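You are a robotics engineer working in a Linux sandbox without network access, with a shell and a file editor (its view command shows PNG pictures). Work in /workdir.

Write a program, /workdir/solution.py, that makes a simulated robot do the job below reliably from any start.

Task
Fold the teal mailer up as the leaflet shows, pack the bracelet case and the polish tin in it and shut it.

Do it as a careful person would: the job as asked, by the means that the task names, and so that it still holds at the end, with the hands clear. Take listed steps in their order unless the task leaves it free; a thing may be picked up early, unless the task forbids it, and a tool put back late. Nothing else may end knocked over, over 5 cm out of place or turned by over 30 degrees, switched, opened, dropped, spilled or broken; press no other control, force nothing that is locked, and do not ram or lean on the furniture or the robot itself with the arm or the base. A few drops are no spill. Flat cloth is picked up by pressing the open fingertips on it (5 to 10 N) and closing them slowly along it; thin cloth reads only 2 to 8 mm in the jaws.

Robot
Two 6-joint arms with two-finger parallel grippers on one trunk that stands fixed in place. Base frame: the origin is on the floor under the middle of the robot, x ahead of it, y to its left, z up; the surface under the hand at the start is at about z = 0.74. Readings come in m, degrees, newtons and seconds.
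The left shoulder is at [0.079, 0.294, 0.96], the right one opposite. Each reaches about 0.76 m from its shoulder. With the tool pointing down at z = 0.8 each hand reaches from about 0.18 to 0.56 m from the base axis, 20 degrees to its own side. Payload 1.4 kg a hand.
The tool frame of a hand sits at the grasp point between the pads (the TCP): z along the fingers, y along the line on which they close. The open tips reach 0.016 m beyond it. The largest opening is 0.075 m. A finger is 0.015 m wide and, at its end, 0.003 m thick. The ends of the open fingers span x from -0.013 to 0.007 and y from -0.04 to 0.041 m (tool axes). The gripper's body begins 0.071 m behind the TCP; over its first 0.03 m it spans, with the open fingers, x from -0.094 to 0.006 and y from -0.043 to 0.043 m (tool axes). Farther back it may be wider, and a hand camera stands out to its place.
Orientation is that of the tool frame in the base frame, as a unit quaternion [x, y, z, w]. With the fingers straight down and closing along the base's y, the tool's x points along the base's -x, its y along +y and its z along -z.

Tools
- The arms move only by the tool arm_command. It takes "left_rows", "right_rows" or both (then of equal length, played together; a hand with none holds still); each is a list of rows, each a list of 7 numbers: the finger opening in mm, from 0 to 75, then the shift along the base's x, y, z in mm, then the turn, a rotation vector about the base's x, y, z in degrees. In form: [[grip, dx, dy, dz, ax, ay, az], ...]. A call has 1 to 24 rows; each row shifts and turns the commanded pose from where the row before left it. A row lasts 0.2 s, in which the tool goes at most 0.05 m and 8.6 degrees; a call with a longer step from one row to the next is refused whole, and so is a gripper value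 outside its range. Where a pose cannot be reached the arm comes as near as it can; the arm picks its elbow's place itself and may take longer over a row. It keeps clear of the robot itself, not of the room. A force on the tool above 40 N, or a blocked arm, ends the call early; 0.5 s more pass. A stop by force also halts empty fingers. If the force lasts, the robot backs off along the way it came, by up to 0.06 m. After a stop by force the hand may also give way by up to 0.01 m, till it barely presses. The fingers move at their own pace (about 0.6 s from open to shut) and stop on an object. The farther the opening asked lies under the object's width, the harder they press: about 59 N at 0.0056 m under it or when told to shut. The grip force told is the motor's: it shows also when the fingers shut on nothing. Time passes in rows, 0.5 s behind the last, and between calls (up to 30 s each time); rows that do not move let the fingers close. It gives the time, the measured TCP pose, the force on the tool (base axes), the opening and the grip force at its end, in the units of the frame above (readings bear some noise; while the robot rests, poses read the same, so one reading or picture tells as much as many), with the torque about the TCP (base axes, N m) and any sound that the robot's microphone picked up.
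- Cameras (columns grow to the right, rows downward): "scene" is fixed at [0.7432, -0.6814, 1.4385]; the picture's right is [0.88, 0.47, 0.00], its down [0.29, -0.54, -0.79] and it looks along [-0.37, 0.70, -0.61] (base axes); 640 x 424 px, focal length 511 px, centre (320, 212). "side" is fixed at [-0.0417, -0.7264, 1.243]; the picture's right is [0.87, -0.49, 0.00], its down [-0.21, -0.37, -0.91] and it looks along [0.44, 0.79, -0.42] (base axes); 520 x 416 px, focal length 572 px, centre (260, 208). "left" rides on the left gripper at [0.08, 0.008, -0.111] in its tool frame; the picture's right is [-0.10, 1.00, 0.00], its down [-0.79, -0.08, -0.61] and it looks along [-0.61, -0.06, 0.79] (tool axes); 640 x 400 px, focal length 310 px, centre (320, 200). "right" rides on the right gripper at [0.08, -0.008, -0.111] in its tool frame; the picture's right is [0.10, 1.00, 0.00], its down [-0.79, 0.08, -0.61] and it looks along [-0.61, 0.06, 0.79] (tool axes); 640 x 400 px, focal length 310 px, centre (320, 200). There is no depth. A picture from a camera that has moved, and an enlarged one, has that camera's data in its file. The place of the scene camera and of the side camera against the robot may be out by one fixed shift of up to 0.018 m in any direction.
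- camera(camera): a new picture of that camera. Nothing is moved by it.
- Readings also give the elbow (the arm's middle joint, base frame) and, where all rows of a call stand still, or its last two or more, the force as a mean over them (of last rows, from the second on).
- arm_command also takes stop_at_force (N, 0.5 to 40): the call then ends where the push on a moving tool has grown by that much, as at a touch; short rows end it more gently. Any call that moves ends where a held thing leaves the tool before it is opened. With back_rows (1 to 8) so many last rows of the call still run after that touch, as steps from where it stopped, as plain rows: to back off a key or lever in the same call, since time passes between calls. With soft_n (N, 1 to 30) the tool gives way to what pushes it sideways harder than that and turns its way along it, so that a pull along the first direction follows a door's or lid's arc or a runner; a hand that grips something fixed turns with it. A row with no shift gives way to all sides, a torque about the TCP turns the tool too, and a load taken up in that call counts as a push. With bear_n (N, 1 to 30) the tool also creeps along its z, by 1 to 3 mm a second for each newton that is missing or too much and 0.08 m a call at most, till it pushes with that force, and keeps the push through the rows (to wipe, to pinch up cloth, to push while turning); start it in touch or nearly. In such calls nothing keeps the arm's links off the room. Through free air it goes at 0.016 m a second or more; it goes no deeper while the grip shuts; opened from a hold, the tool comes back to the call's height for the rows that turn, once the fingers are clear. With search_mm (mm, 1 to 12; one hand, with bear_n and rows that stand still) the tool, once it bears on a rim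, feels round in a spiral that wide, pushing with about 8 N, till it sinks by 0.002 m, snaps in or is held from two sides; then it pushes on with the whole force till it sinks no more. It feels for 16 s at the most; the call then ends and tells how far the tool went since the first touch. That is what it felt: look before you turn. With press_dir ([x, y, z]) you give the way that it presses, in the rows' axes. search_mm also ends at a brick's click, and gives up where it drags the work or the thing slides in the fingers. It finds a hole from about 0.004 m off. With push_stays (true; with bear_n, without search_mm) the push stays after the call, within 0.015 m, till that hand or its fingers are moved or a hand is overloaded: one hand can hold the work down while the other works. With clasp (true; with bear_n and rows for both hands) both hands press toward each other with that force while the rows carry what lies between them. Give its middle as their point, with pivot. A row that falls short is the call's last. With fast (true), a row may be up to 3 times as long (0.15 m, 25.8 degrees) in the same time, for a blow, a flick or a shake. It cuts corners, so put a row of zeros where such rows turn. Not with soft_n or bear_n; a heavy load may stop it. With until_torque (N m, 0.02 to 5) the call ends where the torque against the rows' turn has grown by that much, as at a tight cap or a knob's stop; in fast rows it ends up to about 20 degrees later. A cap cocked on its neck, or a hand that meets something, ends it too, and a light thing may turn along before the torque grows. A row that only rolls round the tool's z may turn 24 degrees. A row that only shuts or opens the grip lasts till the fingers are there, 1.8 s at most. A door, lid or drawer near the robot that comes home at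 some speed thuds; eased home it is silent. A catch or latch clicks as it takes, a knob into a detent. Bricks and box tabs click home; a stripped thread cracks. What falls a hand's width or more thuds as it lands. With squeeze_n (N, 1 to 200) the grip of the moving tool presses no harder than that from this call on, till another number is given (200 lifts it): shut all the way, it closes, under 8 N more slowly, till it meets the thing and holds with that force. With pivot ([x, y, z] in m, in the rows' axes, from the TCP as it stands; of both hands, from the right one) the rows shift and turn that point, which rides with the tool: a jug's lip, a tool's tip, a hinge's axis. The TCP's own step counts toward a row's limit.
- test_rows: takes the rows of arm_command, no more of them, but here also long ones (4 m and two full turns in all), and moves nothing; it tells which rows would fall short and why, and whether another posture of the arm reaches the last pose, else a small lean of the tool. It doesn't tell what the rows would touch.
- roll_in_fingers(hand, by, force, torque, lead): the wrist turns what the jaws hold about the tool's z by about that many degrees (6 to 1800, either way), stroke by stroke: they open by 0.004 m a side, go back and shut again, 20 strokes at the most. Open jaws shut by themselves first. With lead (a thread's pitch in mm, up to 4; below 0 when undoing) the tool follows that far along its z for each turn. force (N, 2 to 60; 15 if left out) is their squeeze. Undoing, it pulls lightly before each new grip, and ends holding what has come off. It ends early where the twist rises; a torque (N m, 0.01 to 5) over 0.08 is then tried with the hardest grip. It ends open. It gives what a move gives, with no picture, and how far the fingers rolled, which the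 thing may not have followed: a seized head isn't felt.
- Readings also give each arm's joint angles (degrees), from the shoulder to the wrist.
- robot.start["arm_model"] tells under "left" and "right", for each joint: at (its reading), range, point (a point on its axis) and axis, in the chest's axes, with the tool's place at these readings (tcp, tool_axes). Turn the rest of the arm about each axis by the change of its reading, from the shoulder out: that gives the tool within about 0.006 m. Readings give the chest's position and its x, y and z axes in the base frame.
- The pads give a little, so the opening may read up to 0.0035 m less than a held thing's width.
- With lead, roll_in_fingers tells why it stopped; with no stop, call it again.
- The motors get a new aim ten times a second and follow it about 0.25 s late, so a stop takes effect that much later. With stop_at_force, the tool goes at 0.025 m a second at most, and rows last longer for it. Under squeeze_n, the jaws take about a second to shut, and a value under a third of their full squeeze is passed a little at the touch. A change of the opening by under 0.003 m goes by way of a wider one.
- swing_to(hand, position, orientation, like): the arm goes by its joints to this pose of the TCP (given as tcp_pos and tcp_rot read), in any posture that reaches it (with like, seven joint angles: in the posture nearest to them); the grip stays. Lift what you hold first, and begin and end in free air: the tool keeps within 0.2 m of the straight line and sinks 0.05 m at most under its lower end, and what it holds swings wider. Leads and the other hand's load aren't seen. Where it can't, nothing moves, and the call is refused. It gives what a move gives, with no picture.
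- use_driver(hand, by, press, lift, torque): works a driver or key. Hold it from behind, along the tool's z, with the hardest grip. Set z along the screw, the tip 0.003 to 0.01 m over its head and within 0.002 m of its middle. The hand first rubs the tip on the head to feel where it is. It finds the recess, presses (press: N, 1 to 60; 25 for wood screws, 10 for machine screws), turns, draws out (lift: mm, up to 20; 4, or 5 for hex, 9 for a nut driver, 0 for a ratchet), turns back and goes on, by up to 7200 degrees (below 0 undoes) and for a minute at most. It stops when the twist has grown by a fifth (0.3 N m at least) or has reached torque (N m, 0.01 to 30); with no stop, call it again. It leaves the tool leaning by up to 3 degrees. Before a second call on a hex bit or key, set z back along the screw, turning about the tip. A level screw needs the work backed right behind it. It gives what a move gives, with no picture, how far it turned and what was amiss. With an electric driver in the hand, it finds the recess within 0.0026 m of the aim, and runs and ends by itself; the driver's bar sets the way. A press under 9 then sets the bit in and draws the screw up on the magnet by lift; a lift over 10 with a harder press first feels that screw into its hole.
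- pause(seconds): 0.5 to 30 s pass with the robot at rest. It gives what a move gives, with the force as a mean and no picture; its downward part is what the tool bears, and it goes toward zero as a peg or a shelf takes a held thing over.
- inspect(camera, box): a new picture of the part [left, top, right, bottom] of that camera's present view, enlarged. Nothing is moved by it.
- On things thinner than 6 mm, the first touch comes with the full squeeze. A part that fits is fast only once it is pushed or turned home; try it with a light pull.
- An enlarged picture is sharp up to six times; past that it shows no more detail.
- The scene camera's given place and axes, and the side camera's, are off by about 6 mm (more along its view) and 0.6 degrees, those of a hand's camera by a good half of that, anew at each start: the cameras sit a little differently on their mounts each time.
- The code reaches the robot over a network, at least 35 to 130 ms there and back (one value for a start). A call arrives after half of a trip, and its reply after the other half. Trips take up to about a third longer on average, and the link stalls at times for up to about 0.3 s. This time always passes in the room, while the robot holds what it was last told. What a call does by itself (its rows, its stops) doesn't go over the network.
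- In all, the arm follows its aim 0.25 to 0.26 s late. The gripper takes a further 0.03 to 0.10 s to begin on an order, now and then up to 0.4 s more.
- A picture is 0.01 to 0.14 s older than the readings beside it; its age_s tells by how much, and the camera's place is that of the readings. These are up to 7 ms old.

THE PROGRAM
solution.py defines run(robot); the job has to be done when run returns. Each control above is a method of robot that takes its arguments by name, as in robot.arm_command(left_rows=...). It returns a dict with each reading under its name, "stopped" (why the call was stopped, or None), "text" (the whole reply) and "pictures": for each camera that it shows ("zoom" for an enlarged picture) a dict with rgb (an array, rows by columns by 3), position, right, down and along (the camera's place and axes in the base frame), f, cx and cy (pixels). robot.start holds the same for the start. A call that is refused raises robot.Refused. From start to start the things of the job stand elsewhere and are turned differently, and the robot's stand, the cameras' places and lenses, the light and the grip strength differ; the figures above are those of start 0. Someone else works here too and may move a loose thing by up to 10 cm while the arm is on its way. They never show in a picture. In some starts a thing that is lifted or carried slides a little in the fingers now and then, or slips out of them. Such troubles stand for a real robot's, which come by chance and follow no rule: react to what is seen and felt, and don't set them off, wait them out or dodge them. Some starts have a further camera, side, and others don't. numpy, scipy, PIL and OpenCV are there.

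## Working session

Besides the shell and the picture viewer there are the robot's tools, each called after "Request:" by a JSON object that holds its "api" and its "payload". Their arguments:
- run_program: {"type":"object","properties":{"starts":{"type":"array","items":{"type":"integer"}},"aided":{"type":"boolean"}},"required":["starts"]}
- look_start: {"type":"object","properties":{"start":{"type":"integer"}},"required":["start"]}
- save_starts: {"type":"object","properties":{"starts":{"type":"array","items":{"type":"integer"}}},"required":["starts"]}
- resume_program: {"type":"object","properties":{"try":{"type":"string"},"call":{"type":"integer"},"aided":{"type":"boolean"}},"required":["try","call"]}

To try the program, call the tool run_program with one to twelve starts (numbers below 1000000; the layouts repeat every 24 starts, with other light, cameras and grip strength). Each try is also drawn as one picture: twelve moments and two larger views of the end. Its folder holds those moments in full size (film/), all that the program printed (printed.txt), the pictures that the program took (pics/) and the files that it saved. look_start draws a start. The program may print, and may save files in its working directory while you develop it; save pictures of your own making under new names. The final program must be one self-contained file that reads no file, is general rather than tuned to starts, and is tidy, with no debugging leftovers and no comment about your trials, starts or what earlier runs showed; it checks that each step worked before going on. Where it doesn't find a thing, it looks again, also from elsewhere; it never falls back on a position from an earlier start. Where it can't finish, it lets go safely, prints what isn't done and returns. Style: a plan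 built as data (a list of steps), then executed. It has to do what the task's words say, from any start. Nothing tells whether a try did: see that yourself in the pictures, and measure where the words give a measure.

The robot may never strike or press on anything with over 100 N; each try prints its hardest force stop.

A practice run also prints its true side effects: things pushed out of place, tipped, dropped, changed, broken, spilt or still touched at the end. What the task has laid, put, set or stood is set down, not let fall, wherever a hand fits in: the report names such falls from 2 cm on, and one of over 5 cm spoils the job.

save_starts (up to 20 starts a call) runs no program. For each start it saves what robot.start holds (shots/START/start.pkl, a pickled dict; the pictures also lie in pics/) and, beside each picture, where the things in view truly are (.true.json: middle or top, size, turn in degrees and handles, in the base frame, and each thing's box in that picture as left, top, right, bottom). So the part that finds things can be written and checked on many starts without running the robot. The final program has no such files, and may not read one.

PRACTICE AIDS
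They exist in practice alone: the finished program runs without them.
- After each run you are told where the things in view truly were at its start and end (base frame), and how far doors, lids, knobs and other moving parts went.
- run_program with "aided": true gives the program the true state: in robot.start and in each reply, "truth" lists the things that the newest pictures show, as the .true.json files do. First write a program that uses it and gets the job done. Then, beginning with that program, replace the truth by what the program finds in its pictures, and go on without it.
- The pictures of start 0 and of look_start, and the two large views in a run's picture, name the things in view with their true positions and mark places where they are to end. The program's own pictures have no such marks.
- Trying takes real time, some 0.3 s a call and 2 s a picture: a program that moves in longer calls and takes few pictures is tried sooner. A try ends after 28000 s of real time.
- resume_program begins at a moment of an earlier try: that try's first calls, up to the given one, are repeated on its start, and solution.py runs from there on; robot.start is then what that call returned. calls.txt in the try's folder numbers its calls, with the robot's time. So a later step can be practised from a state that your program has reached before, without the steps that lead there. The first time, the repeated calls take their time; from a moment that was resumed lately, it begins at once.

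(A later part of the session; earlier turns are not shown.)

Request:
{"api": "run_program", "payload": {"starts": [5,22,12,1,6], "aided": true}}

```text
start 5: the program ran to its end; ended at 535 s after 404 calls; force stops 0; side effects: none; picture: runs/068_start5/film.png
truly, at the start (base frame, m): teal mailer middle [0.37, 0.046, 0.741], turned -3.0 degrees; bracelet case middle [0.614, 0.385, 0.748], turned 66.0 degrees; teal mailer inside top [0.37, 0.047, 0.742], turned -3.0 degrees; polish tin middle [0.549, -0.308, 0.748], turned 100.0 degrees; teal mailer back wall middle [0.374, 0.139, 0.741], turned to -0.0 degrees (shut 90.0, open 0.0); teal mailer lid middle [0.378, 0.228, 0.741], turned to 0.0 degrees (shut 90.0, open 0.0); teal mailer left back ear middle [0.26, 0.143, 0.741], turned to 0.0 degrees (shut 90.0, open 0.0); teal mailer left lid wing middle [0.275, 0.237, 0.741], turned to 0.0 degrees (shut 90.0, open 0.0); teal mailer right back ear middle [0.488, 0.132, 0.741], turned to 0.0 degrees (shut 90.0, open 0.0); teal mailer right lid wing middle [0.482, 0.227, 0.741], turned to 0.0 degrees (shut 90.0, open 0.0); teal mailer lid flap middle [0.382, 0.314, 0.741], turned to -0.0 degrees (shut 90.0, open 0.0); teal mailer left side middle [0.256, 0.051, 0.741], turned to -0.0 degrees (shut 90.0, open 0.0); teal mailer right side middle [0.484, 0.041, 0.741], turned to -0.0 degrees (shut 90.0, open 0.0); teal mailer front wall middle [0.366, -0.047, 0.741], turned to -0.0 degrees (shut 90.0, open 0.0); teal mailer left front ear middle [0.252, -0.04, 0.741], turned to -0.0 degrees (shut 90.0, open 0.0); teal mailer wall top middle [0.364, -0.078, 0.741], turned to -0.0 degrees (shut 90.0, open 0.0)
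truly, at the end (base frame, m): teal mailer middle [0.397, -0.016, 0.741], turned 4.0 degrees; bracelet case middle [0.385, -0.451, 0.748], turned 1.0 degrees; teal mailer inside top [0.397, -0.015, 0.742], turned 4.0 degrees; polish tin middle [0.381, -0.352, 0.748], turned 10.0 degrees; teal mailer inner wall middle [0.406, -0.139, 0.784], turned to 53.9 degrees (shut 90.0, open 0.0); teal mailer right front ear middle [0.463, -0.083, 0.772], turned to 71.8 degrees (shut 90.0, open 0.0); teal mailer left front ear middle [0.343, -0.08, 0.771], turned to 94.3 degrees (shut 90.0, open 0.0); teal mailer front wall middle [0.404, -0.108, 0.747], turned to 11.7 degrees (shut 90.0, open 0.0); teal mailer wall top middle [0.406, -0.138, 0.754], turned to 25.6 degrees (shut 90.0, open 0.0); teal mailer right side middle [0.486, -0.009, 0.769], turned to 84.0 degrees (shut 90.0, open 0.0); teal mailer left side middle [0.309, -0.022, 0.77], turned to 86.1 degrees (shut 90.0, open 0.0); teal mailer right back ear middle [0.452, 0.051, 0.772], turned to 89.9 degrees (shut 90.0, open 0.0); teal mailer left back ear middle [0.334, 0.044, 0.771], turned to 86.3 degrees (shut 90.0, open 0.0); teal mailer back wall middle [0.39, 0.077, 0.741], turned to -0.0 degrees (shut 90.0, open 0.0); teal mailer lid flap middle [0.377, 0.251, 0.741], turned to 0.3 degrees (shut 90.0, open 0.0); teal mailer lid middle [0.384, 0.166, 0.741], turned to 0.0 degrees (shut 90.0, open 0.0)
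truly, parts that move: teal mailer back wall turns from 90 (shut) to 0 (open) degrees: -0 at the start, -2.1 to 10.7 on the way, -0 at the end; teal mailer lid turns from 90 (shut) to 0 (open) degrees: 0 at the start, -0.2 to 9.7 on the way, 0 at the end; teal mailer left back ear turns from 90 (shut) to 0 (open) degrees: 0 at the start, -8.3 to 149.5 on the way, 86.3 at the end; teal mailer left lid wing turns from 90 (shut) to 0 (open) degrees: 0 at the start, 0 to 0.2 on the way, 0.2 at the end; teal mailer right back ear turns from 90 (shut) to 0 (open) degrees: 0 at the start, -4 to 154.7 on the way, 89.9 at the end; teal mailer right lid wing turns from 90 (shut) to 0 (open) degrees: 0 at the start, 0 to 20.4 on the way, 7 at the end; teal mailer lid flap turns from 90 (shut) to 0 (open) degrees: -0 at the start, -0 to 0.3 on the way, 0.3 at the end; teal mailer left side turns from 90 (shut) to 0 (open) degrees: -0 at the start, -0 to 144.8 on the way, 86.1 at the end
FAILED 12 click the tabs home it did not take

start 22: the program ran to its end; ended at 422 s after 296 calls; force stops 0; side effects: none; picture: runs/068_start22/film.png
truly, at the start (base frame, m): teal mailer middle [0.39, -0.061, 0.741], turned -179.0 degrees; bracelet case middle [0.285, 0.264, 0.748], turned -115.0 degrees; teal mailer inside top [0.39, -0.062, 0.742], turned -179.0 degrees; polish tin middle [0.242, -0.418, 0.748], turned 7.0 degrees; teal mailer right lid wing middle [0.288, -0.248, 0.741], turned to 0.0 degrees (shut 90.0, open 0.0); teal mailer right front ear middle [0.275, 0.03, 0.741], turned to -0.0 degrees (shut 90.0, open 0.0); teal mailer lid middle [0.392, -0.243, 0.741], turned to -0.0 degrees (shut 90.0, open 0.0); teal mailer wall top middle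 [0.389, 0.063, 0.741], turned to -0.0 degrees (shut 90.0, open 0.0); teal mailer inner wall middle [0.388, 0.094, 0.741], turned to -0.0 degrees (shut 90.0, open 0.0); teal mailer front wall middle [0.389, 0.033, 0.741], turned to -0.0 degrees (shut 90.0, open 0.0); teal mailer back wall middle [0.391, -0.154, 0.741], turned to -0.0 degrees (shut 90.0, open 0.0); teal mailer right back ear middle [0.276, -0.153, 0.741], turned to 0.0 degrees (shut 90.0, open 0.0); teal mailer lid flap middle [0.392, -0.329, 0.741], turned to -0.0 degrees (shut 90.0, open 0.0); teal mailer right side middle [0.275, -0.062, 0.741], turned to -0.0 degrees (shut 90.0, open 0.0); teal mailer left lid wing middle [0.495, -0.246, 0.741], turned to 0.0 degrees (shut 90.0, open 0.0); teal mailer left back ear middle [0.505, -0.151, 0.741], turned to 0.0 degrees (shut 90.0, open 0.0)
truly, at the end (base frame, m): teal mailer middle [0.388, -0.02, 0.741], turned 178.0 degrees; bracelet case middle [0.39, 0.359, 0.748], turned -180.0 degrees; teal mailer inside top [0.388, -0.021, 0.742], turned 178.0 degrees; polish tin middle [0.383, 0.44, 0.748], turned 85.0 degrees; teal mailer inner wall middle [0.392, 0.107, 0.804], turned to 4.5 degrees (shut 90.0, open 0.0); teal mailer wall top middle [0.392, 0.091, 0.778], turned to 17.3 degrees (shut 90.0, open 0.0); teal mailer front wall middle [0.391, 0.067, 0.759], turned to 37.7 degrees (shut 90.0, open 0.0); teal mailer right front ear middle [0.333, 0.044, 0.77], turned to 89.9 degrees (shut 90.0, open 0.0); teal mailer left front ear middle [0.455, 0.04, 0.776], turned to 90.8 degrees (shut 90.0, open 0.0); teal mailer right side middle [0.301, -0.017, 0.77], turned to 87.9 degrees (shut 90.0, open 0.0); teal mailer left side middle [0.482,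 -0.023, 0.769], turned to 74.7 degrees (shut 90.0, open 0.0); teal mailer lid flap middle [0.379, -0.288, 0.741], turned to 0.4 degrees (shut 90.0, open 0.0); teal mailer right back ear middle [0.328, -0.081, 0.77], turned to 88.3 degrees (shut 90.0, open 0.0); teal mailer left back ear middle [0.451, -0.083, 0.776], turned to 92.1 degrees (shut 90.0, open 0.0); teal mailer lid middle [0.382, -0.202, 0.741], turned to -0.0 degrees (shut 90.0, open 0.0); teal mailer back wall middle [0.385, -0.113, 0.741], turned to 0.0 degrees (shut 90.0, open 0.0)
truly, parts that move: teal mailer right lid wing turns from 90 (shut) to 0 (open) degrees: 0 at the start, 0 to 0.4 on the way, 0.3 at the end; teal mailer right front ear turns from 90 (shut) to 0 (open) degrees: -0 at the start, -14.5 to 153.7 on the way, 89.9 at the end; teal mailer lid turns from 90 (shut) to 0 (open) degrees: -0 at the start, -0.3 to 7.4 on the way, -0 at the end; teal mailer wall top turns from 90 (shut) to 0 (open) degrees: -0 at the start, -0.3 to 28.5 on the way, 17.3 at the end; teal mailer inner wall turns from 90 (shut) to 0 (open) degrees: -0 at the start, -0.4 to 14.2 on the way, 4.5 at the end; teal mailer front wall turns from 90 (shut) to 0 (open) degrees: -0 at the start, -0.1 to 90.4 on the way, 37.7 at the end; teal mailer back wall turns from 90 (shut) to 0 (open) degrees: -0 at the start, -2.1 to 5.1 on the way, 0 at the end; teal mailer right back ear turns from 90 (shut) to 0 (open) degrees: 0 at the start, -14.8 to 151.1 on the way, 88.3 at the end
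FAILED 11 roll the front wall over the ears it did not take

start 12: the program ran to its end; ended at 462 s after 328 calls; force stops 0; side effects: none; picture: runs/068_start12/film.png
truly, at the start (base frame, m): teal mailer middle [0.465, -0.106, 0.741], turned -22.0 degrees; bracelet case middle [0.559, 0.333, 0.748], turned -121.0 degrees; teal mailer inside top [0.466, -0.105, 0.742], turned -22.0 degrees; polish tin middle [0.396, -0.386, 0.748], turned -83.0 degrees; teal mailer left front ear middle [0.325, -0.147, 0.741], turned to -0.0 degrees (shut 90.0, open 0.0); teal mailer wall top middle [0.418, -0.221, 0.741], turned to -0.0 degrees (shut 90.0, open 0.0); teal mailer front wall middle [0.43, -0.192, 0.741], turned to -0.0 degrees (shut 90.0, open 0.0); teal mailer inner wall middle [0.407, -0.249, 0.741], turned to -0.0 degrees (shut 90.0, open 0.0); teal mailer left side middle [0.359, -0.062, 0.741], turned to -0.0 degrees (shut 90.0, open 0.0); teal mailer right front ear middle [0.537, -0.234, 0.741], turned to -0.0 degrees (shut 90.0, open 0.0); teal mailer left back ear middle [0.394, 0.022, 0.741], turned to 0.0 degrees (shut 90.0, open 0.0); teal mailer back wall middle [0.501, -0.019, 0.741], turned to -0.0 degrees (shut 90.0, open 0.0); teal mailer right side middle [0.571, -0.149, 0.741], turned to -0.0 degrees (shut 90.0, open 0.0); teal mailer right back ear middle [0.606, -0.064, 0.741], turned to 0.0 degrees (shut 90.0, open 0.0); teal mailer left lid wing middle [0.439, 0.106, 0.741], turned to 0.0 degrees (shut 90.0, open 0.0); teal mailer lid middle [0.534, 0.063, 0.741], turned to -0.0 degrees (shut 90.0, open 0.0)
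truly, at the end (base frame, m): teal mailer middle [0.4, 0.022, 0.741], turned -5.0 degrees; bracelet case middle [0.493, -0.454, 0.748], turned -179.0 degrees; teal mailer inside top [0.4, 0.023, 0.742], turned -5.0 degrees; polish tin middle [0.396, -0.386, 0.748], turned -83.0 degrees; teal mailer inner wall middle [0.39, -0.105, 0.803], turned to 4.8 degrees (shut 90.0, open 0.0); teal mailer wall top middle [0.391, -0.089, 0.777], turned to 17.0 degrees (shut 90.0, open 0.0); teal mailer front wall middle [0.393, -0.065, 0.758], turned to 36.8 degrees (shut 90.0, open 0.0); teal mailer left front ear middle [0.337, -0.034, 0.771], turned to 93.1 degrees (shut 90.0, open 0.0); teal mailer right front ear middle [0.461, -0.047, 0.776], turned to 86.8 degrees (shut 90.0, open 0.0); teal mailer left side middle [0.313, 0.029, 0.77], turned to 86.6 degrees (shut 90.0, open 0.0); teal mailer right side middle [0.494, 0.015, 0.768], turned to 73.6 degrees (shut 90.0, open 0.0); teal mailer left back ear middle [0.347, 0.089, 0.771], turned to 89.1 degrees (shut 90.0, open 0.0); teal mailer right back ear middle [0.471, 0.077, 0.776], turned to 94.1 degrees (shut 90.0, open 0.0); teal mailer lid flap middle [0.421, 0.289, 0.741], turned to 0.4 degrees (shut 90.0, open 0.0); teal mailer left lid wing middle [0.311, 0.216, 0.741], turned to 0.3 degrees (shut 90.0, open 0.0); teal mailer back wall middle [0.408, 0.115, 0.741], turned to 0.0 degrees (shut 90.0, open 0.0)
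truly, parts that move: teal mailer left front ear turns from 90 (shut) to 0 (open) degrees: -0 at the start, -10.2 to 159 on the way, 93.1 at the end; teal mailer wall top turns from 90 (shut) to 0 (open) degrees: -0 at the start, -0 to 26.5 on the way, 17 at the end; teal mailer front wall turns from 90 (shut) to 0 (open) degrees: -0 at the start, -0.1 to 90.5 on the way, 36.8 at the end; teal mailer inner wall turns from 90 (shut) to 0 (open) degrees: -0 at the start, -0 to 13 on the way, 4.8 at the end; teal mailer left side turns from 90 (shut) to 0 (open) degrees: -0 at the start, -0 to 145.8 on the way, 86.6 at the end; teal mailer right front ear turns from 90 (shut) to 0 (open) degrees: -0 at the start, -3.5 to 148.6 on the way, 86.8 at the end; teal mailer left back ear turns from 90 (shut) to 0 (open) degrees: 0 at the start, -10.4 to 153 on the way, 89.1 at the end; teal mailer back wall turns from 90 (shut) to 0 (open) degrees: -0 at the start, -2.1 to 4.6 on the way, 0 at the end
FAILED 11 roll the front wall over the ears it did not take

start 1: the program ran to its end; ended at 466 s after 324 calls; force stops 0; side effects: none; picture: runs/068_start1/film.png
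truly, at the start (base frame, m): teal mailer middle [0.475, -0.143, 0.741], turned 146.0 degrees; bracelet case middle [0.651, 0.157, 0.748], turned -69.0 degrees; teal mailer inside top [0.474, -0.144, 0.742], turned 146.0 degrees; polish tin middle [0.382, -0.392, 0.75], turned 131.0 degrees; teal mailer right lid wing middle [0.285, -0.24, 0.741], turned to 0.0 degrees (shut 90.0, open 0.0); teal mailer lid middle [0.374, -0.295, 0.741], turned to -0.0 degrees (shut 90.0, open 0.0); teal mailer right back ear middle [0.329, -0.156, 0.741], turned to 0.0 degrees (shut 90.0, open 0.0); teal mailer back wall middle [0.423, -0.22, 0.741], turned to 0.0 degrees (shut 90.0, open 0.0); teal mailer lid flap middle [0.326, -0.366, 0.741], turned to -0.0 degrees (shut 90.0, open 0.0); teal mailer right side middle [0.379, -0.079, 0.741], turned to -0.0 degrees (shut 90.0, open 0.0); teal mailer left lid wing middle [0.458, -0.355, 0.741], turned to 0.0 degrees (shut 90.0, open 0.0); teal mailer left back ear middle [0.519, -0.282, 0.741], turned to 0.0 degrees (shut 90.0, open 0.0); teal mailer left side middle [0.57, -0.206, 0.741], turned to 0.0 degrees (shut 90.0, open 0.0); teal mailer right front ear middle [0.43, -0.003, 0.741], turned to -0.0 degrees (shut 90.0, open 0.0); teal mailer front wall middle [0.526, -0.065, 0.741], turned to -0.0 degrees (shut 90.0, open 0.0); teal mailer wall top middle [0.543, -0.039, 0.741], turned to -0.0 degrees (shut 90.0, open 0.0)
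truly, at the end (base frame, m): teal mailer middle [0.408, -0.026, 0.741], turned 176.0 degrees; bracelet case middle [0.412, 0.352, 0.748], turned -1.0 degrees; teal mailer inside top [0.408, -0.027, 0.742], turned 176.0 degrees; polish tin middle [0.402, 0.433, 0.748], turned -167.0 degrees; teal mailer inner wall middle [0.416, 0.1, 0.805], turned to 5.4 degrees (shut 90.0, open 0.0); teal mailer wall top middle [0.415, 0.085, 0.778], turned to 17.0 degrees (shut 90.0, open 0.0); teal mailer front wall middle [0.413, 0.061, 0.759], turned to 38.1 degrees (shut 90.0, open 0.0); teal mailer right front ear middle [0.354, 0.04, 0.771], turned to 89.6 degrees (shut 90.0, open 0.0); teal mailer left front ear middle [0.476, 0.031, 0.776], turned to 91.3 degrees (shut 90.0, open 0.0); teal mailer right side middle [0.32, -0.02, 0.77], turned to 87.2 degrees (shut 90.0, open 0.0); teal mailer left side middle [0.501, -0.032, 0.769], turned to 75.3 degrees (shut 90.0, open 0.0); teal mailer right back ear middle [0.346, -0.083, 0.771], turned to 91.1 degrees (shut 90.0, open 0.0); teal mailer lid flap middle [0.39, -0.293, 0.741], turned to 0.4 degrees (shut 90.0, open 0.0); teal mailer left back ear middle [0.468, -0.093, 0.776], turned to 89.0 degrees (shut 90.0, open 0.0); teal mailer back wall middle [0.402, -0.119, 0.741], turned to 0.0 degrees (shut 90.0, open 0.0); teal mailer lid middle [0.396, -0.208, 0.741], turned to -0.0 degrees (shut 90.0, open 0.0)
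truly, parts that move: teal mailer right lid wing turns from 90 (shut) to 0 (open) degrees: 0 at the start, 0 to 0.6 on the way, 0.5 at the end; teal mailer lid turns from 90 (shut) to 0 (open) degrees: -0 at the start, -0.2 to 7.4 on the way, -0 at the end; teal mailer right back ear turns from 90 (shut) to 0 (open) degrees: 0 at the start, -12.5 to 156 on the way, 91.1 at the end; teal mailer back wall turns from 90 (shut) to 0 (open) degrees: 0 at the start, -2.1 to 5.1 on the way, 0 at the end; teal mailer lid flap turns from 90 (shut) to 0 (open) degrees: -0 at the start, -0 to 0.5 on the way, 0.4 at the end; teal mailer right side turns from 90 (shut) to 0 (open) degrees: -0 at the start, -0.1 to 146.8 on the way, 87.2 at the end; teal mailer left lid wing turns from 90 (shut) to 0 (open) degrees: 0 at the start, 0 to 26.6 on the way, 12.1 at the end; teal mailer left back ear turns from 90 (shut) to 0 (open) degrees: 0 at the start, -2.7 to 152.6 on the way, 89 at the end
FAILED 11 roll the front wall over the ears it did not take

start 6: the program ran to its end; ended at 856 s after 631 calls; force stops 0; side effects: none; picture: runs/068_start6/film.png
truly, at the start (base frame, m): teal mailer middle [0.503, 0.014, 0.741], turned 158.0 degrees; bracelet case middle [0.576, 0.343, 0.748], turned 15.0 degrees; teal mailer inside top [0.503, 0.013, 0.742], turned 158.0 degrees; polish tin middle [0.442, -0.44, 0.748], turned -177.0 degrees; teal mailer right lid wing middle [0.336, -0.119, 0.741], turned to 0.0 degrees (shut 90.0, open 0.0); teal mailer lid flap middle [0.401, -0.234, 0.741], turned to -0.0 degrees (shut 90.0, open 0.0); teal mailer lid middle [0.434, -0.155, 0.741], turned to -0.0 degrees (shut 90.0, open 0.0); teal mailer right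 back ear middle [0.363, -0.027, 0.741], turned to 0.0 degrees (shut 90.0, open 0.0); teal mailer back wall middle [0.468, -0.072, 0.741], turned to -0.0 degrees (shut 90.0, open 0.0); teal mailer left lid wing middle [0.528, -0.198, 0.741], turned to 0.0 degrees (shut 90.0, open 0.0); teal mailer right side middle [0.397, 0.058, 0.741], turned to -0.0 degrees (shut 90.0, open 0.0); teal mailer left back ear middle [0.574, -0.114, 0.741], turned to 0.0 degrees (shut 90.0, open 0.0); teal mailer right front ear middle [0.432, 0.142, 0.741], turned to -0.0 degrees (shut 90.0, open 0.0); teal mailer left side middle [0.609, -0.03, 0.741], turned to -0.0 degrees (shut 90.0, open 0.0); teal mailer front wall middle [0.539, 0.1, 0.741], turned to -0.0 degrees (shut 90.0, open 0.0)
truly, at the end (base frame, m): teal mailer middle [0.416, 0.2, 0.741], turned -171.0 degrees; bracelet case middle [0.424, 0.172, 0.75], turned 9.0 degrees; teal mailer inside top [0.416, 0.199, 0.742], turned -171.0 degrees; polish tin middle [0.413, 0.226, 0.75], turned 150.0 degrees; teal mailer wall top middle [0.407, 0.262, 0.798], turned to 89.1 degrees (shut 90.0, open 0.0); teal mailer front wall middle [0.406, 0.264, 0.77], turned to 89.5 degrees (shut 90.0, open 0.0); teal mailer inner wall middle [0.407, 0.259, 0.77], turned to 90.2 degrees (shut 90.0, open 0.0); teal mailer right side middle [0.331, 0.187, 0.77], turned to 89.5 degrees (shut 90.0, open 0.0); teal mailer left side middle [0.501, 0.213, 0.77], turned to 89.2 degrees (shut 90.0, open 0.0); teal mailer right back ear middle [0.369, 0.13, 0.769], turned to 90.1 degrees (shut 90.0, open 0.0); teal mailer left back ear middle [0.482, 0.146, 0.77], turned to 88.9 degrees (shut 90.0, open 0.0); teal mailer back wall middle [0.43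, 0.109, 0.748], turned to 13.7 degrees (shut 90.0, open 0.0); teal mailer right lid wing middle [0.359, 0.051, 0.82], turned to 101.7 degrees (shut 90.0, open 0.0); teal mailer lid middle [0.439, 0.047, 0.805], turned to 42.0 degrees (shut 90.0, open 0.0); teal mailer lid flap middle [0.442, 0.026, 0.876], turned to 66.6 degrees (shut 90.0, open 0.0); teal mailer left lid wing middle [0.514, 0.074, 0.82], turned to 102.0 degrees (shut 90.0, open 0.0)
truly, parts that move: teal mailer right lid wing turns from 90 (shut) to 0 (open) degrees: 0 at the start, 0 to 172 on the way, 101.7 at the end; teal mailer lid flap turns from 90 (shut) to 0 (open) degrees: -0 at the start, -0 to 114.4 on the way, 66.6 at the end; teal mailer lid turns from 90 (shut) to 0 (open) degrees: -0 at the start, -1 to 79.1 on the way, 42 at the end; teal mailer right back ear turns from 90 (shut) to 0 (open) degrees: 0 at the start, -13.9 to 164.6 on the way, 90.1 at the end; teal mailer back wall turns from 90 (shut) to 0 (open) degrees: -0 at the start, -2.1 to 90.4 on the way, 13.7 at the end; teal mailer left lid wing turns from 90 (shut) to 0 (open) degrees: 0 at the start, 0 to 172 on the way, 102 at the end; teal mailer right side turns from 90 (shut) to 0 (open) degrees: -0 at the start, -0.1 to 147.5 on the way, 89.5 at the end; teal mailer left back ear turns from 90 (shut) to 0 (open) degrees: 0 at the start, -1.5 to 155.9 on the way, 88.9 at the end
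FAILED 21 tuck the flap in and shut the lid the flap could not be seen
```

```bash
cd /workdir; cat src/e_ops.py
```

```text
# ---------------------------------------------------------------- moving and looking

def way(pose, grip, force=None, contact=None):
    """A waypoint: tool pose, opening, and the force that the tool should bear at a point."""
    return pose, grip, force, TIP if contact is None else apply(inv(pose), contact)


def shifted(point, by):
    return way(frame(p=by) @ point[0], point[1])


def raised(point, height):
    return shifted(point, Z * height)


def outward(name):
    """Level direction from a crease to the free end of its panel, in the flat blank."""
    return np.cross(Z, PANELS[name][2])


class Hands:
    """Moves given in the mailer's frame, and the pictures that keep that frame up to date."""

    def __init__(self, robot):
        self.link = Link(robot)
        self.state = Tracker(self.link)
        self.fixed = {name: View(picture) for name, picture in robot.start['pictures'].items() if name not in self.link.arms}
        self.front, self.back = self.link.arms['left'], self.link.arms['right']

    def other(self, arm):
        return self.front if arm is self.back else self.back

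    def local(self, pose):
        """A tool pose of the base frame in the mailer's frame."""
        return inv(self.state.place()) @ pose @ self.state.mirror

    def pose(self, arm):
        return self.local(self.state.tool(arm))

    def miss(self, arm, point):
        return apply(point[0], TIP) - apply(self.pose(arm), TIP)

    def move(self, ways, trims=None, **options):
        place, mirror = self.state.place(), self.state.mirror

        def command(arm, pose, force, contact):
            goal = place @ frame(p=trims[arm] if trims else np.zeros(3)) @ pose @ mirror
            return self.state.command(arm, goal, None if force is None else place[:3, :3] @ force, apply(mirror, contact))
        self.link.follow({arm: [(command(arm, pose, force, contact), grip) for pose, grip, force, contact in points]
                          for arm, points in ways.items()}, **options)

    def lead(self, ways, every=3, limit=22, trims=None, **options):
        """Follow waypoints in short stretches, making up for the lag of the soft joints after each."""
        trims = trims or {arm: np.zeros(3) for arm in ways}
        for first in range(0, max(map(len, ways.values())), every):
            stretch = {arm: points[first:first + every] or points[-1:] for arm, points in ways.items()}
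            self.move(stretch, trims, **options)
            for arm, points in stretch.items():
                trim = trims[arm] + 0.7 * self.miss(arm, points[-1])
                trims[arm] = trim * min(1, limit / np.linalg.norm(trim))
        return trims

    def shift(self, arm, by=(0, 0, 0), grip=None, rows=2, **options):
        by = self.state.place()[:3, :3] @ by
        self.link.follow({arm: [(frame(p=by * (i + 1) / rows) @ arm.command, arm.grip if grip is None else grip)
                                for i in range(rows)]}, **options)

    def settle(self, arm, point, times=1, limit=14):
        """Make up for what the soft joints fall short of a waypoint."""
        total = np.zeros(3)
        for _ in range(times):
            miss = self.miss(arm, point)
            if np.linalg.norm(miss) > 45:
                raise Trouble(f'the {arm.name} hand did not get to its place')
            if np.linalg.norm(miss) < 1.5:
                break
            wanted = (total + miss) * min(1, limit / np.linalg.norm(total + miss))
            self.shift(arm, wanted - total)
            total = wanted

    def wait(self, seconds):
        self.link.call('pause', seconds=seconds)

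    def rise(self, arm, height=100, grip=None):
        pose = self.pose(arm)
        self.move({arm: [raised(way(pose, arm.grip if grip is None else grip), max(0, height - apply(pose, TIP)[2]))]})

    def withdraw(self, arm, distance):
        """Draw the hand back along its fingers."""
        self.move({arm: [way(self.pose(arm) @ frame(p=-Z * d), arm.grip) for d in (10, distance)]})

    def park(self, *arms):
        self.move({arm: [way(self.local(hand((340, 340 * arm.side, TABLE + 170), N)), arm.grip)] for arm in arms})

    def hover(self, arm, point, **options):
        """Go to a waypoint in free air; if the arm ends far from it, its command is taken anew from the readings."""
        self.move({arm: [point]}, **options)
        if self.link.distance(arm.command, arm.pose, 14, 3) > 1:
            log('   resync', arm.name, self.link.distance(arm.command, arm.pose, 1, 99), self.link.distance(arm.command, arm.pose, 999, 1))  #dev
            arm.command = arm.pose.copy()
            self.move({arm: [point]})

    def approach(self, arm, point, height, **options):
        """Go to above a waypoint and look from there."""
        self.hover(arm, raised(point, height), **options)
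        self.look(arm)

    def picture(self, camera):
        """A picture of the mailer; a fixed camera's is enlarged."""
        if camera in self.link.arms:
            return self.link.picture(camera)
        view = self.fixed[camera]
        frames = CARD.frames(self.state.place(), self.state['creases'])[CARD.panel]
        pixels = view.project(np.einsum('nij,nj->ni', frames[:, :3, :3], CARD.points) + frames[:, :3, 3])
        low, high = np.maximum(pixels.min(0) - 25, 0), np.minimum(pixels.max(0) + 25, view.size)
        return self.link.picture(camera, [*low, *high] if (high - low).min() > 40 else None)

    def look(self, arm):
        """Update the state from a hand's camera; if nothing fits, see whether the mailer has been moved."""
        share = self.state.update(self.picture(arm.name), arm.name)
        if not share and self.survey():
            share = self.state.update(self.picture(arm.name), arm.name)
        return share

    def survey(self):
        """Update the state from a fixed camera, searching the table if the mailer is not where it was."""
        if any(self.state.update(self.picture(camera), camera) for camera in self.fixed):
            return True
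        self.state.loosen('creases', 3)
        for camera in self.fixed:
            view, kept = self.link.picture(camera), (self.state.x.copy(), self.state.P.copy())
            score, _, *place = self.state.find_mailer(view, camera, [self.state.mirror[1, 1]], self.state['place'][1:])
            self.state.expect('place', place, [2.5, 7, 7])
            log('   search', score, np.array(place))  #dev
            if score > 0.3 and self.state.update(self.picture(camera), camera):
                return True
            self.state.x, self.state.P = kept
        return False

    def disturb(self, shift=4):
        self.state.loosen('place', [shift / 3, shift, shift])

    def measure(self, arm, name, guess, most=130):
        """Find the angle of a crease that has just been worked on, with as many pictures as it takes."""
        self.state.expect(name, guess, 99)
        angles = np.arange(0, most, 2.5)
        scores, seen = -np.minimum(((angles - guess) / 12) ** 2, 3), False
        for camera in (arm.name, *self.fixed, self.other(arm).name, None):
            if camera is None:
                self.withdraw(arm, 60)
            view = self.picture(camera := camera or arm.name)
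            if self.state.update(view, camera):
                scores, seen = scores + self.state.scan(view, camera, name, angles), True
                best = angles[scores.argmax()]
                self.peek_scan(name, best, scores.max() - scores[abs(angles - best) > 8].max())  #dev
                if scores.max() - scores[abs(angles - best) > 8].max() > 7:
                    break
        if not seen:
            raise Trouble(f'the {name} could not be seen')
        self.state.expect(name, angles[scores.argmax()], 3)
        return self.state[name]


# ---------------------------------------------------------------- the ways to bend the card

class Folder(Hands):
    def pin(self, arm, at, away, bulk=-N, tilt=25, force=11, height=80, level=0, brace=(0, 0, 0)):
        """Press on the card with shut fingers, the hand leaning away."""
        point = way(hand((*at, level), bulk, lean(-away, tilt)), 0)
        self.move({arm: [raised(point, height), raised(point, 8)]}, squeeze_n=200)
        self.settle(arm, raised(point, 8))
        self.move({arm: [point, way(point[0], 0, Z * force + brace)]}, step=12)

    def glide(self, goal):
        """The motions, in its present frame, that first turn the mailer about its middle and then shift it to a place."""
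        whole = inv(self.state.place()) @ self.state.place(goal)
        spin, middle = rotvec(whole[:3, :3]), 38 * V
        shift = apply(whole, middle) - middle
        return ([about(middle, spin * s) for s in np.linspace(0, 1, int(abs(spin[2]) / 4) + 2)],
                [about(middle, spin, shift * s) for s in np.linspace(0, 1, int(np.linalg.norm(shift) / 12) + 2)])

    def drag(self, goal, edge):
        """Slide the blank to a place under two fingertips."""
        def plan(arm):
            options, (turning, shifting) = [], self.glide(goal)
            for n in (0, 35, -35):
                for v in (180, 140, 215) if arm is self.back else (-105, -150):
                    ends = [apply(self.state.place() @ M, (n, v, 0)) for M in (turning[0], *shifting[::len(shifting) - 1])]
                    radial = unit((np.mean(ends, 0) - arm.shoulder) * [1, 1, 0])
                    for pitch in (10, 20, 32):
                        spare = arm.margin(*(hand(end + Z * h, radial, lean(radial, pitch)) for end in ends for h in (0, 80)))
                        merit = min(spare, 8) + min(0, min(end[0] for end in ends) - edge - 30) - 0.01 * len(options)
                        options.append((merit, (n, v, 0), self.local(hand(np.zeros(3), radial, lean(radial, pitch)))))
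            _, spot, pose = max(options, key=lambda option: option[0])
            return lambda M, z=0, force=None: way(frame(pose[:3, :3], apply(M, spot) + Z * z - pose[:3, :3] @ TIP), 0, force)
        still = np.eye(4)
        for arm in (self.front, self.back):
            self.approach(arm, plan(arm)(still), 80, squeeze_n=200)
        fingers, phases = {arm: plan(arm) for arm in (self.front, self.back)}, self.glide(goal)
        self.move({arm: [at(still, 80), at(still, 8)] for arm, at in fingers.items()})
        self.move({arm: [at(still), at(still, 0, Z * 5)] for arm, at in fingers.items()}, step=12)
        for moves in phases:
            ways = {arm: [at(M, 0, Z * 5 - np.clip((at(moves[-1])[0] - at(moves[0])[0])[:3, 3] / 4, -2.5, 2.5)) for M in moves]
                    for arm, at in fingers.items()}
            self.move(ways)
            for _ in range(2):
                turn = self.state.place()[:3, :3]
                self.link.follow({arm: [(frame(p=turn @ (self.miss(arm, points[-1]) * [1, 1, 0])) @ arm.command, 0)]
                                  for arm, points in ways.items()}, step=6)
        self.move({arm: [at(moves[-1], 5)] for arm, at in fingers.items()}, step=12)
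        self.move({arm: [at(moves[-1], 100)] for arm, at in fingers.items()})
        self.state.expect('place', goal, [2.5, 7, 7])

    def pinch(self, arm, name, hinge, length, bulk, roll, tilt):
        """Hold the card down with one finger, squeeze the panel's rim with the other and roll the hand to lift it."""
        out, angle = outward(name), self.state[name]
        span = length * cosd(angle) + 4
        opening = min(75, span + 13)
        spot = np.array(hinge, float) + out * (span - opening)

        def at(height, turn, width, grip, force=None):
            return way(hand(spot + Z * height, bulk, lean(out, turn), -out, width), grip, force, spot + Z * height)
        self.approach(arm, at(0, tilt, opening, opening), 45, squeeze_n=200)
        self.move({arm: [at(9, tilt, opening, opening)]})
        spot = spot + self.miss(arm, at(9, tilt, opening, opening)) * [1, 1, 0]
        self.move({arm: [at(0, tilt, opening, opening), at(0, tilt, opening, opening, Z * 15)]}, step=15)
        self.shift(arm, grip=length - 1, rows=3, squeeze_n=11)
        turns = np.r_[tilt + 1:2:1.5, 2:roll + 1:2.5]
        self.move({arm: [at(0, t, arm.width, length - 1, Z * 15 + out * 4 * min(1, (t - tilt) / 6)) for t in turns]})
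        if arm.width > length + 1:
            self.wait(3)
        self.move({arm: [at(0, roll, 75, 75), at(45, roll, 75, 75)]}, squeeze_n=200, step=15)
        self.hover(arm, way(hand(hinge + 90 * Z - 85 * bulk, bulk, lean(bulk, 5)), 75))
        self.disturb()
        self.measure(arm, name, angle + 9, 60)

    def crease(self, arm, name, hinge, length, bulk, peak, pitch):
        """Lead a lifted panel over with the pad of one open finger, far enough for it to spring back upright."""
        out, hinge, radius = outward(name), np.array(hinge, float), length - 14

        def at(angle, bite=8):
            if angle <= 90:
                spot = out * (length * cosd(angle) + HALF_CARD - bite * np.clip((80 - angle) / 30, 0, 1))
                spot = spot + Z * max(5, length * sind(angle) - 14)
            else:
                spot = out * (radius * cosd(angle) + HALF_CARD) + Z * (radius * sind(angle) + HALF_CARD)
            return way(hand(hinge + spot, bulk, lean(bulk, pitch), out, 75), 75)
        angle = max(10, self.state[name] - 18)
        self.approach(arm, at(angle, -7), 50, squeeze_n=200)
        self.move({arm: [at(angle, -7)]})
        self.settle(arm, at(angle, -7))
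        self.move({arm: [at(a) for a in steps(angle, peak, 9)]})
        self.settle(arm, at(peak), 2)
        self.wait(6)
        self.peek('peak', arm)  #dev
        self.move({arm: [at(a, 0) for a in np.linspace(peak, 0.577 * peak - 14, 8)]})
        self.rise(arm)
        self.disturb()
        self.measure(arm, name, 0.55 * peak - 4)
        for ear in (child for child in CREASES if PANELS[child][0] == name):
            self.state.loosen(ear, 5)

    def grasp_wall(self, arm, name, v, bulk, pitch):
        """Shut the fingers on a side wall; returns the tool's pose there."""
        out = outward(name)

        def at(grip, angle=None):
            angle = self.state[name] if angle is None else angle
            return way(hand((86 + 40 * cosd(angle)) * out + v * V + 28 * Z, bulk, lean(bulk, pitch)), grip)
        self.approach(arm, at(40), 60, squeeze_n=200)
        self.move({arm: [at(40)]})
        self.settle(arm, at(40))
        self.shift(arm, grip=0, rows=1, squeeze_n=40)
        self.shift(arm, rows=2)
        if not 0.2 < arm.width < 5:
            raise Trouble(f'the fingers did not take the {name}')
        return at(0, 90)[0]

    def hoist(self, arm, wall, pose, bends, holder=None):
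        """Lift the tray by its gripped wall while the first panel named stays on the table; the creases bend by so much."""
        name, angles = next(iter(bends)), self.state['creases']
        change = np.array([bends.get(crease, 0) for crease in CREASES])
        lying, held = (list(PANELS).index(n) for n in (name, wall))
< truncated lines 285-289 >
...s(np.eye(4), angles)[lying]
        points = [way(start @ wall_frame(part) @ inv(start @ wall_frame(0)) @ pose, 0) for part in np.linspace(0, 1, 11)]
        self.move({arm: points})
        self.settle(arm, points[-1])
        self.wait(4)
        self.peek('hoisted', arm, half=300)  #dev
        held_fast = arm.width > 0.2
        if holder:
            self.rise(holder, 90)
        self.move({arm: points[::-1]})
        self.disturb(5)
        self.state.loosen(wall, 3)
        self.state.expect(name, 0.6 * bends[name] - 6, 99)
        if not held_fast:
            raise Trouble(f'the {wall} slipped from the fingers')

    def let_go(self, arm):
        self.shift(arm, grip=40, rows=3, squeeze_n=200)
        self.rise(arm, 90)
        self.disturb(6)
        for name in ('near side', 'far side'):
            self.state.loosen(name, 4)

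    def ear(self, arm, name, peak):
        """Push an ear round with a fingertip near the table, the hand leaning outward."""
        out, along = outward(PANELS[name][0]), outward(name)

        def at(angle, height=6, clear=0, opening=32, push=0):
            roll, yaw = np.interp(angle, [60, 110], [7, 0]), np.interp(angle, [0, 60], [30 if out[0] > 0 else 10, 35])
            (ear, face), (line, normal) = ((along * cosd(a) - out * sind(a), out * cosd(a) + along * sind(a)) for a in (angle, yaw))
            spot = 86 * out + 62.2 * along + Z * height + ear * np.interp(angle, [30, 110], [55, 45])
            spot = spot + face * (1 + clear + np.interp(angle - yaw, [0, 60, 120], [0, 8, 7]))
            return way(hand(spot, -line, lean(-line, 32) - normal * sind(roll), normal, opening), opening, face * push)
        start = self.state[name] - 4
        outside = (start, 6, 24, 55) if start < 30 else (start, 6, 12)
        self.approach(arm, at(*outside), 75, squeeze_n=200)
        self.move({arm: [at(*outside)]})
        self.settle(arm, at(*outside))
        self.move({arm: [at(a, push=np.interp(a, [0, 10, 80, 130], [0, 5, 4, 1])) for a in steps(start, peak, 10.5)]})
        self.settle(arm, at(peak))
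        self.wait(6)
        self.peek('peak', arm)  #dev
        rest = 0.577 * peak - 10
        self.move({arm: [at(a) for a in np.linspace(peak, rest, 8)] + [at(rest, 80)]})
        self.disturb()
        self.state.loosen(PANELS[name][0], 5)
        self.measure(arm, name, 82)

    def roll_in(self, arm, holder):
        """Sweep the front wall up, roll the inner wall over the ears and pinch the two together."""
        def at(wall, curl):
            up, top, inner = (lean(-V, 90 + a) for a in (wall, wall + 0.7 * curl, wall + curl))
            spot = 57 * up + 4.7 * top + 45 * inner + 3 * lean(-V, wall + curl)
            roll = np.interp(wall + curl, [150, 190, 235], [38, 30, 0])
            gap = np.interp(curl, [80, 120], [6, 2]) - spot @ lean(-V, wall)
            opening = np.clip(gap / sind(wall + roll), 0, 75) * np.clip((curl - 25) / 25, 0, 1)
            return way(hand(spot - 64.5 * V, -N, lean(V, roll), V, opening), opening, Z * np.interp(curl, [60, 110], [0, 3]))

        def through(*stages):
            for first, last in zip(stages, stages[1:]):
                self.move({arm: [at(*stage) for stage in np.linspace(first, last, 6)]})
                self.peek('c%d_%d' % last, arm)  #dev

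        def under(clear):
            angle = self.state['front wall']
            v = -64.5 - 118 * cosd(angle) + (118 * sind(angle) - 10) * 0.58 - 4 - clear
            return way(hand((0, v, 10), -N, lean(V, 38)), 0)
        self.approach(arm, under(42), 70, squeeze_n=200)
        self.move({arm: [under(42)]})
        self.settle(arm, under(42))
        self.move({arm: [under(0)]}, step=20)
        self.move({arm: [at(40, 12)]}, step=15)
        through((40, 12), (88, 20), (86, 55), (84, 85), (62, 50), (80, 72), (84, 92))
        self.rise(holder, 110)
        self.park(holder)
        through((84, 92), (86, 118), (87, 142))
        self.move({arm: [way(hand((0, -66, z), -N, -Z, -V, w), w, Z * 3) for z, w in ((18, 38), (9, 40))]})
        self.move({arm: [way(hand((0, -65.5, 9), -N, -Z, -V, w), w) for w in (34, 28, 22, 16, 10, 5, 0, 0)]})
        self.peek('pinched', arm)  #dev
        together = 4 < arm.width < 8.5
        self.shift(arm, grip=60, rows=4)
        self.rise(arm, 90)
        return together

    def latch(self, arm, holder, force):
        """Push the inner wall's foot over the slots and press the wall top till the tabs go home."""
        def foot(v, roll=8, push=0):
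            return way(hand((0, v, 6), -N, lean(-V, roll), V, 40), 40, V * push)

        def top(height, push=0):
            return way(hand((0, -61.5, height), -V * 0.5 - N * 0.86), 0, Z * push)
        self.pin(holder, (0, 22), V, -V, 33, force=9, height=100, brace=-V * 3)
        self.approach(arm, foot(-46, 0), 90, squeeze_n=200)
        self.move({arm: [foot(-46, 0), foot(-50)]})
        self.settle(arm, foot(-50))
        self.move({arm: [foot(-59)] + [foot(-59, push=force)] * 3}, step=8)
        self.peek('foot', arm)  #dev
        self.move({arm: [foot(-50), foot(-46, 0)]}, step=12)
        self.rise(arm)
        self.rise(holder, 110)
        self.park(holder)
        self.disturb(8)
        self.survey()
        self.approach(arm, top(58), 40)
        self.move({arm: [top(66)]})
        self.settle(arm, top(66))
        self.move({arm: [top(58)] + [top(58, force + 3)] * 4}, step=8)
        self.peek('top', arm)  #dev
        self.rise(arm, 110)
        self.disturb(3)

    def sweep(self, arm, name, hinge, bulk, away, hold, aslant, peak):
        """Put a finger under a panel of the raised lid, have the lid pressed down, and lead the panel over."""
        out, hinge, holder = outward(name), np.array(hinge, float), self.other(arm)
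        across, start = 1 - abs(out @ away), max(15, self.state[name])

        def at(angle, back=0, clear=0, push=0):
            panel, face = out * cosd(angle) + Z * sind(angle), out * sind(angle) - Z * cosd(angle)
            spot = hinge + panel * 37 + face * (HALF_CARD + clear) + out * (2.5 + 3.5 * across) * sind(angle) + away * back
            along = lean(-away, 34) - N * sind(aslant * np.interp(angle, [50, 130], [1, 0.3]))
            return way(hand(spot + Z * max(0, 5 - spot[2]), bulk, along), 0, face * push)
        if start < 30:
            self.pin(holder, (20, 25), -V, tilt=5, force=7, height=100)
            self.disturb()
            outside = at(0, 30 + 12 * across)
            self.approach(arm, outside, 110, squeeze_n=200)
            self.move({arm: [outside]})
            self.settle(arm, outside)
            self.move({arm: [at(0, 5 + 7 * across), at(15, 5 * across)]}, step=20)
            self.peek('under', arm)  #dev
            self.rise(holder, 85)
        self.pin(holder, hold, -V, tilt=30, force=9, height=85)
        if start >= 30:
            self.move({arm: [raised(at(start, clear=16), 80), at(start, clear=16)]}, squeeze_n=200)
        points = [at(a, push=np.interp(a, [20, 50, 150, 176], [0, 3, 3, 5])) for a in steps(start, peak, 10)]
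        trims = self.lead({arm: points + points[-1:] * 3})
        log('   trim', trims[arm], self.miss(arm, points[-1]))  #dev
        self.wait(5)
        self.peek('peak', arm)  #dev
        self.move({arm: [at(a, clear=np.interp(peak - a, [25, 60], [0, 8])) for a in np.linspace(peak, 0.58 * peak - 17, 7)]})
        self.rise(arm, 130)
        self.rise(holder, 120)
        self.disturb(6)
        self.state.loosen('back wall', 4)
        self.state.loosen('lid', 2)
        self.measure(arm, name, 0.58 * peak)

    @staticmethod
    def behind_lid(wall, lid, back=0, push=0):
        """Shut fingertips on the outside of the lid, with its two creases at these angles."""
        face = lean(V, wall + lid)
        spot = 64.5 * V + 57 * lean(V, 90 + wall) + 104 * lean(V, 90 + wall + lid) + face * (1 + 2.5 * sind(wall + lid)) + V * back
        return way(hand(spot + Z * max(0, 5 - spot[2]), -N, lean(-V, 34) - N * sind(8)), 0, face * push)

    def raise_lid(self, arm, holder):
        """Lead the back wall up against the ears with a fingertip behind the lid."""
        at = self.behind_lid
        self.pin(holder, (20, 20), -V, tilt=35, force=7, height=110)
        self.disturb()
        self.approach(arm, at(0, 0, 45), 130, squeeze_n=200)
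        self.move({arm: [at(0, 0, 45)]})
        self.settle(arm, at(0, 0, 45))
        self.move({arm: [at(0, 0, 5)]}, step=20)
        self.move({arm: [at(a, a / 9, push=1.5) for a in np.linspace(8, 90, 10)] + [at(90, 20, push=2)]}, step=25)
        self.wait(6)
        self.peek('up', arm, half=260)  #dev
        self.move({arm: [at(90, 10)] + [at(a, 8) for a in (75, 60, 45)] + [at(45, 8, 35), raised(at(45, 8, 35), 70)]})
        self.withdraw(holder, 140)
        self.state.expect('back wall', 48, 8)
        self.state.expect('lid', 8, 4)
        self.disturb(6)

    def lower_lid(self, arm, holder):
        """Lead the lid over till its wings are in the tray, while the other hand stops the tray from sliding."""
        def at(angle, back=0, push=2):
            wall = min(90, angle - np.interp(angle, [55, 75], [self.state['lid'], 18]))
            return self.behind_lid(wall, angle - wall, back, push)
        stop = way(hand((0, -68.5, 42), -N, lean(V, 38)), 0)
        self.approach(holder, shifted(stop, -12 * V), 60, squeeze_n=200)
        self.move({holder: [shifted(stop, -12 * V), stop]}, step=15)
        self.settle(holder, stop)
        start = self.state['back wall'] + self.state['lid']
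        self.approach(arm, at(start, 55, 0), 70, squeeze_n=200)
        self.move({arm: [at(start, 30, 0), at(start, 5, 0)]}, step=25)
        for first, last in ((start, 90), (90, 112), (112, 133), (133, 148), (148, 162)):
            if first == 133:
                self.move({holder: [shifted(stop, by) for by in ((0, -20, 0), (0, -120, 60))]}, step=20)
            if last > start:
                self.move({arm: [at(a) for a in steps(max(first, start), last, 7)[1:]]}, step=25)
                self.peek('a%d' % last, arm, at=(0, 30, 80), half=200)  #dev
                if np.linalg.norm(self.miss(arm, at(last))) > 30:
                    raise Trouble('the lid does not go down')
        self.wait(5)
        self.move({arm: [at(a, push=0) for a in (155, 145, 135, 125, 115)] + [at(115, 60, 0)]})
        self.state.expect('back wall', 83, 5)
        self.state.expect('lid', 45, 8)
        self.disturb(6)

    def tuck(self, arm, holder, reach):
        """Hold the lid ajar, push the flap's edge in over the front wall and lower the lid behind it."""
        def cradle(gape, off=(0, 0, 0), push=0):
            roll = max(gape + 8.5, 30)
            height = 60 + (75 * cosd(roll) - 2) * np.tan(np.radians(gape)) - 75 * sind(roll)
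            pose = hand(np.add((0, 66.5, height), off), -N, lean(-V, roll) - N * sind(7), V, 75)
            return way(pose, 75, lean(V, 180 - gape) * push, apply(pose, TIP) + 37 * lean(-V, 90 + roll))

        def finger(v, z):
            return way(hand((0, v, z), -N, lean(V, 12) - N * sind(5)), 0)
        ajar, clear = 31, (0, 30, 25)
        self.approach(holder, cradle(ajar, clear), 70, squeeze_n=200)
        self.move({holder: [cradle(ajar, clear)]})
        self.lead({holder: [cradle(ajar, off) for off in ((0, 18, 14), (0, 9, 7), (0, 2, 0), (0, 2, 0))]}, 2, 10, step=12)
        self.state.expect('back wall', 87, 2)
        self.state.expect('lid', 93 - ajar, 5)
        self.state.loosen('flap', 6)
        self.disturb(5)
        self.approach(arm, finger(-115, 75), 40, squeeze_n=200)
        self.peek('cradle', holder, at=(0, 0, 80), half=150)  #dev
        edge = [(-40 - 49 * cosd(a), 120 - 49 * sind(a)) for a in np.linspace(min(self.state['flap'], 75) - ajar, 68, 5)]
        path = [finger(v - 3, max(68, z - 14)) for v, z in edge] + [finger(reach, 68)] * 3
        self.move({arm: [shifted(path[0], -14 * V)]})
        self.settle(arm, shifted(path[0], -14 * V))
        trims = self.lead({arm: path, holder: [cradle(ajar)]}, 2, 22, step=12)
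        self.peek('bent', arm, at=(0, 0, 80), half=150)  #dev
        log('   trim', trims[arm], self.miss(arm, path[-1]), trims[holder], self.miss(holder, cradle(ajar)))  #dev
        down = [cradle(gape, push=push) for gape, push in ((27, 1), (23, 2), (19, 3), (16, 3))]
        trims = self.lead({arm: [finger(reach, z) for z in (66, 64, 63, 63)], holder: down}, 2, 22, trims, step=8)
        self.peek('in', arm, at=(0, 0, 80), half=150)  #dev
        log('   trim', trims[arm], self.miss(arm, finger(reach, 63)), trims[holder], self.miss(holder, down[-1]))  #dev
        self.move({arm: [finger(-75, 68), finger(-125, 110)], holder: [cradle(14, push=2)]}, step=15)
        self.peek('off', holder, at=(0, 0, 80), half=150)  #dev
        self.state.expect('lid', 80, 5)
        self.disturb(5)
        inside = self.measure(arm, 'flap', 90, 110) > 78
        gape = 5 if inside else ajar
        self.move({holder: [cradle(gape, push=3 * inside)] * 3}, step=8)
        self.move({holder: [cradle(gape, off) for off in ((0, 4, 5), (0, 20, 35), (0, 70, 120))]}, step=15)
        self.disturb(5)
        self.state.expect('lid', 88 if inside else 52, 7)
        if not inside:
            raise Trouble('the flap stayed outside')

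    def press_lid(self, arm):
        """Press the lid's front fold down till it is flush with the wall."""
        def top(height, push=0):
            return way(hand((0, -54, height), -N, lean(-N, 5)), 0, Z * push)
        self.approach(arm, top(58), 65, squeeze_n=200)
        self.move({arm: [top(75), top(58, 1), top(58, 2)]}, step=10)
        self.settle(arm, top(57))
        self.peek('home', arm, at=(0, 0, 60), half=150)  #dev
        self.wait(6)
        self.rise(arm, 120, 75)
        self.disturb(3)
        self.state.expect('back wall', 88, 1)
        self.state.expect('lid', 92, 2)
        self.state.expect('flap', 87, 1)

    def boxed(self, camera):
        """Whether the teal in a picture fills the outline of the shut box and nothing sticks out; None if it is hidden."""
        view = self.link.picture(camera)
        self.state.prepare(view, camera)

        def outline(grow, top):
            corners = apply(self.state.place(), box((-87 - grow, 87 + grow), (-65 - grow, 67 + grow), (-grow, top + grow)))
            hull = cv2.convexHull(np.int32(view.project(corners)))
            return cv2.fillConvexPoly(np.zeros(view.teal.shape, np.uint8), hull, 1) > 0
        shown, teal = view.hidden == 0, view.teal > 0.15
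        inside, around = outline(-5, 58), outline(40, 130) & ~outline(9, 58)
        log('   boxed', camera, shown[inside].mean() * 100, shown[around].mean() * 100, teal[inside & shown].mean() * 100, (teal & around & shown).sum() / inside.sum() * 100)  #dev
        if min(shown[inside].mean(), shown[around].mean()) < 0.6:
            return None
        return teal[inside & shown].mean() > 0.75 and (teal & around & shown).sum() < 0.015 * inside.sum()
```

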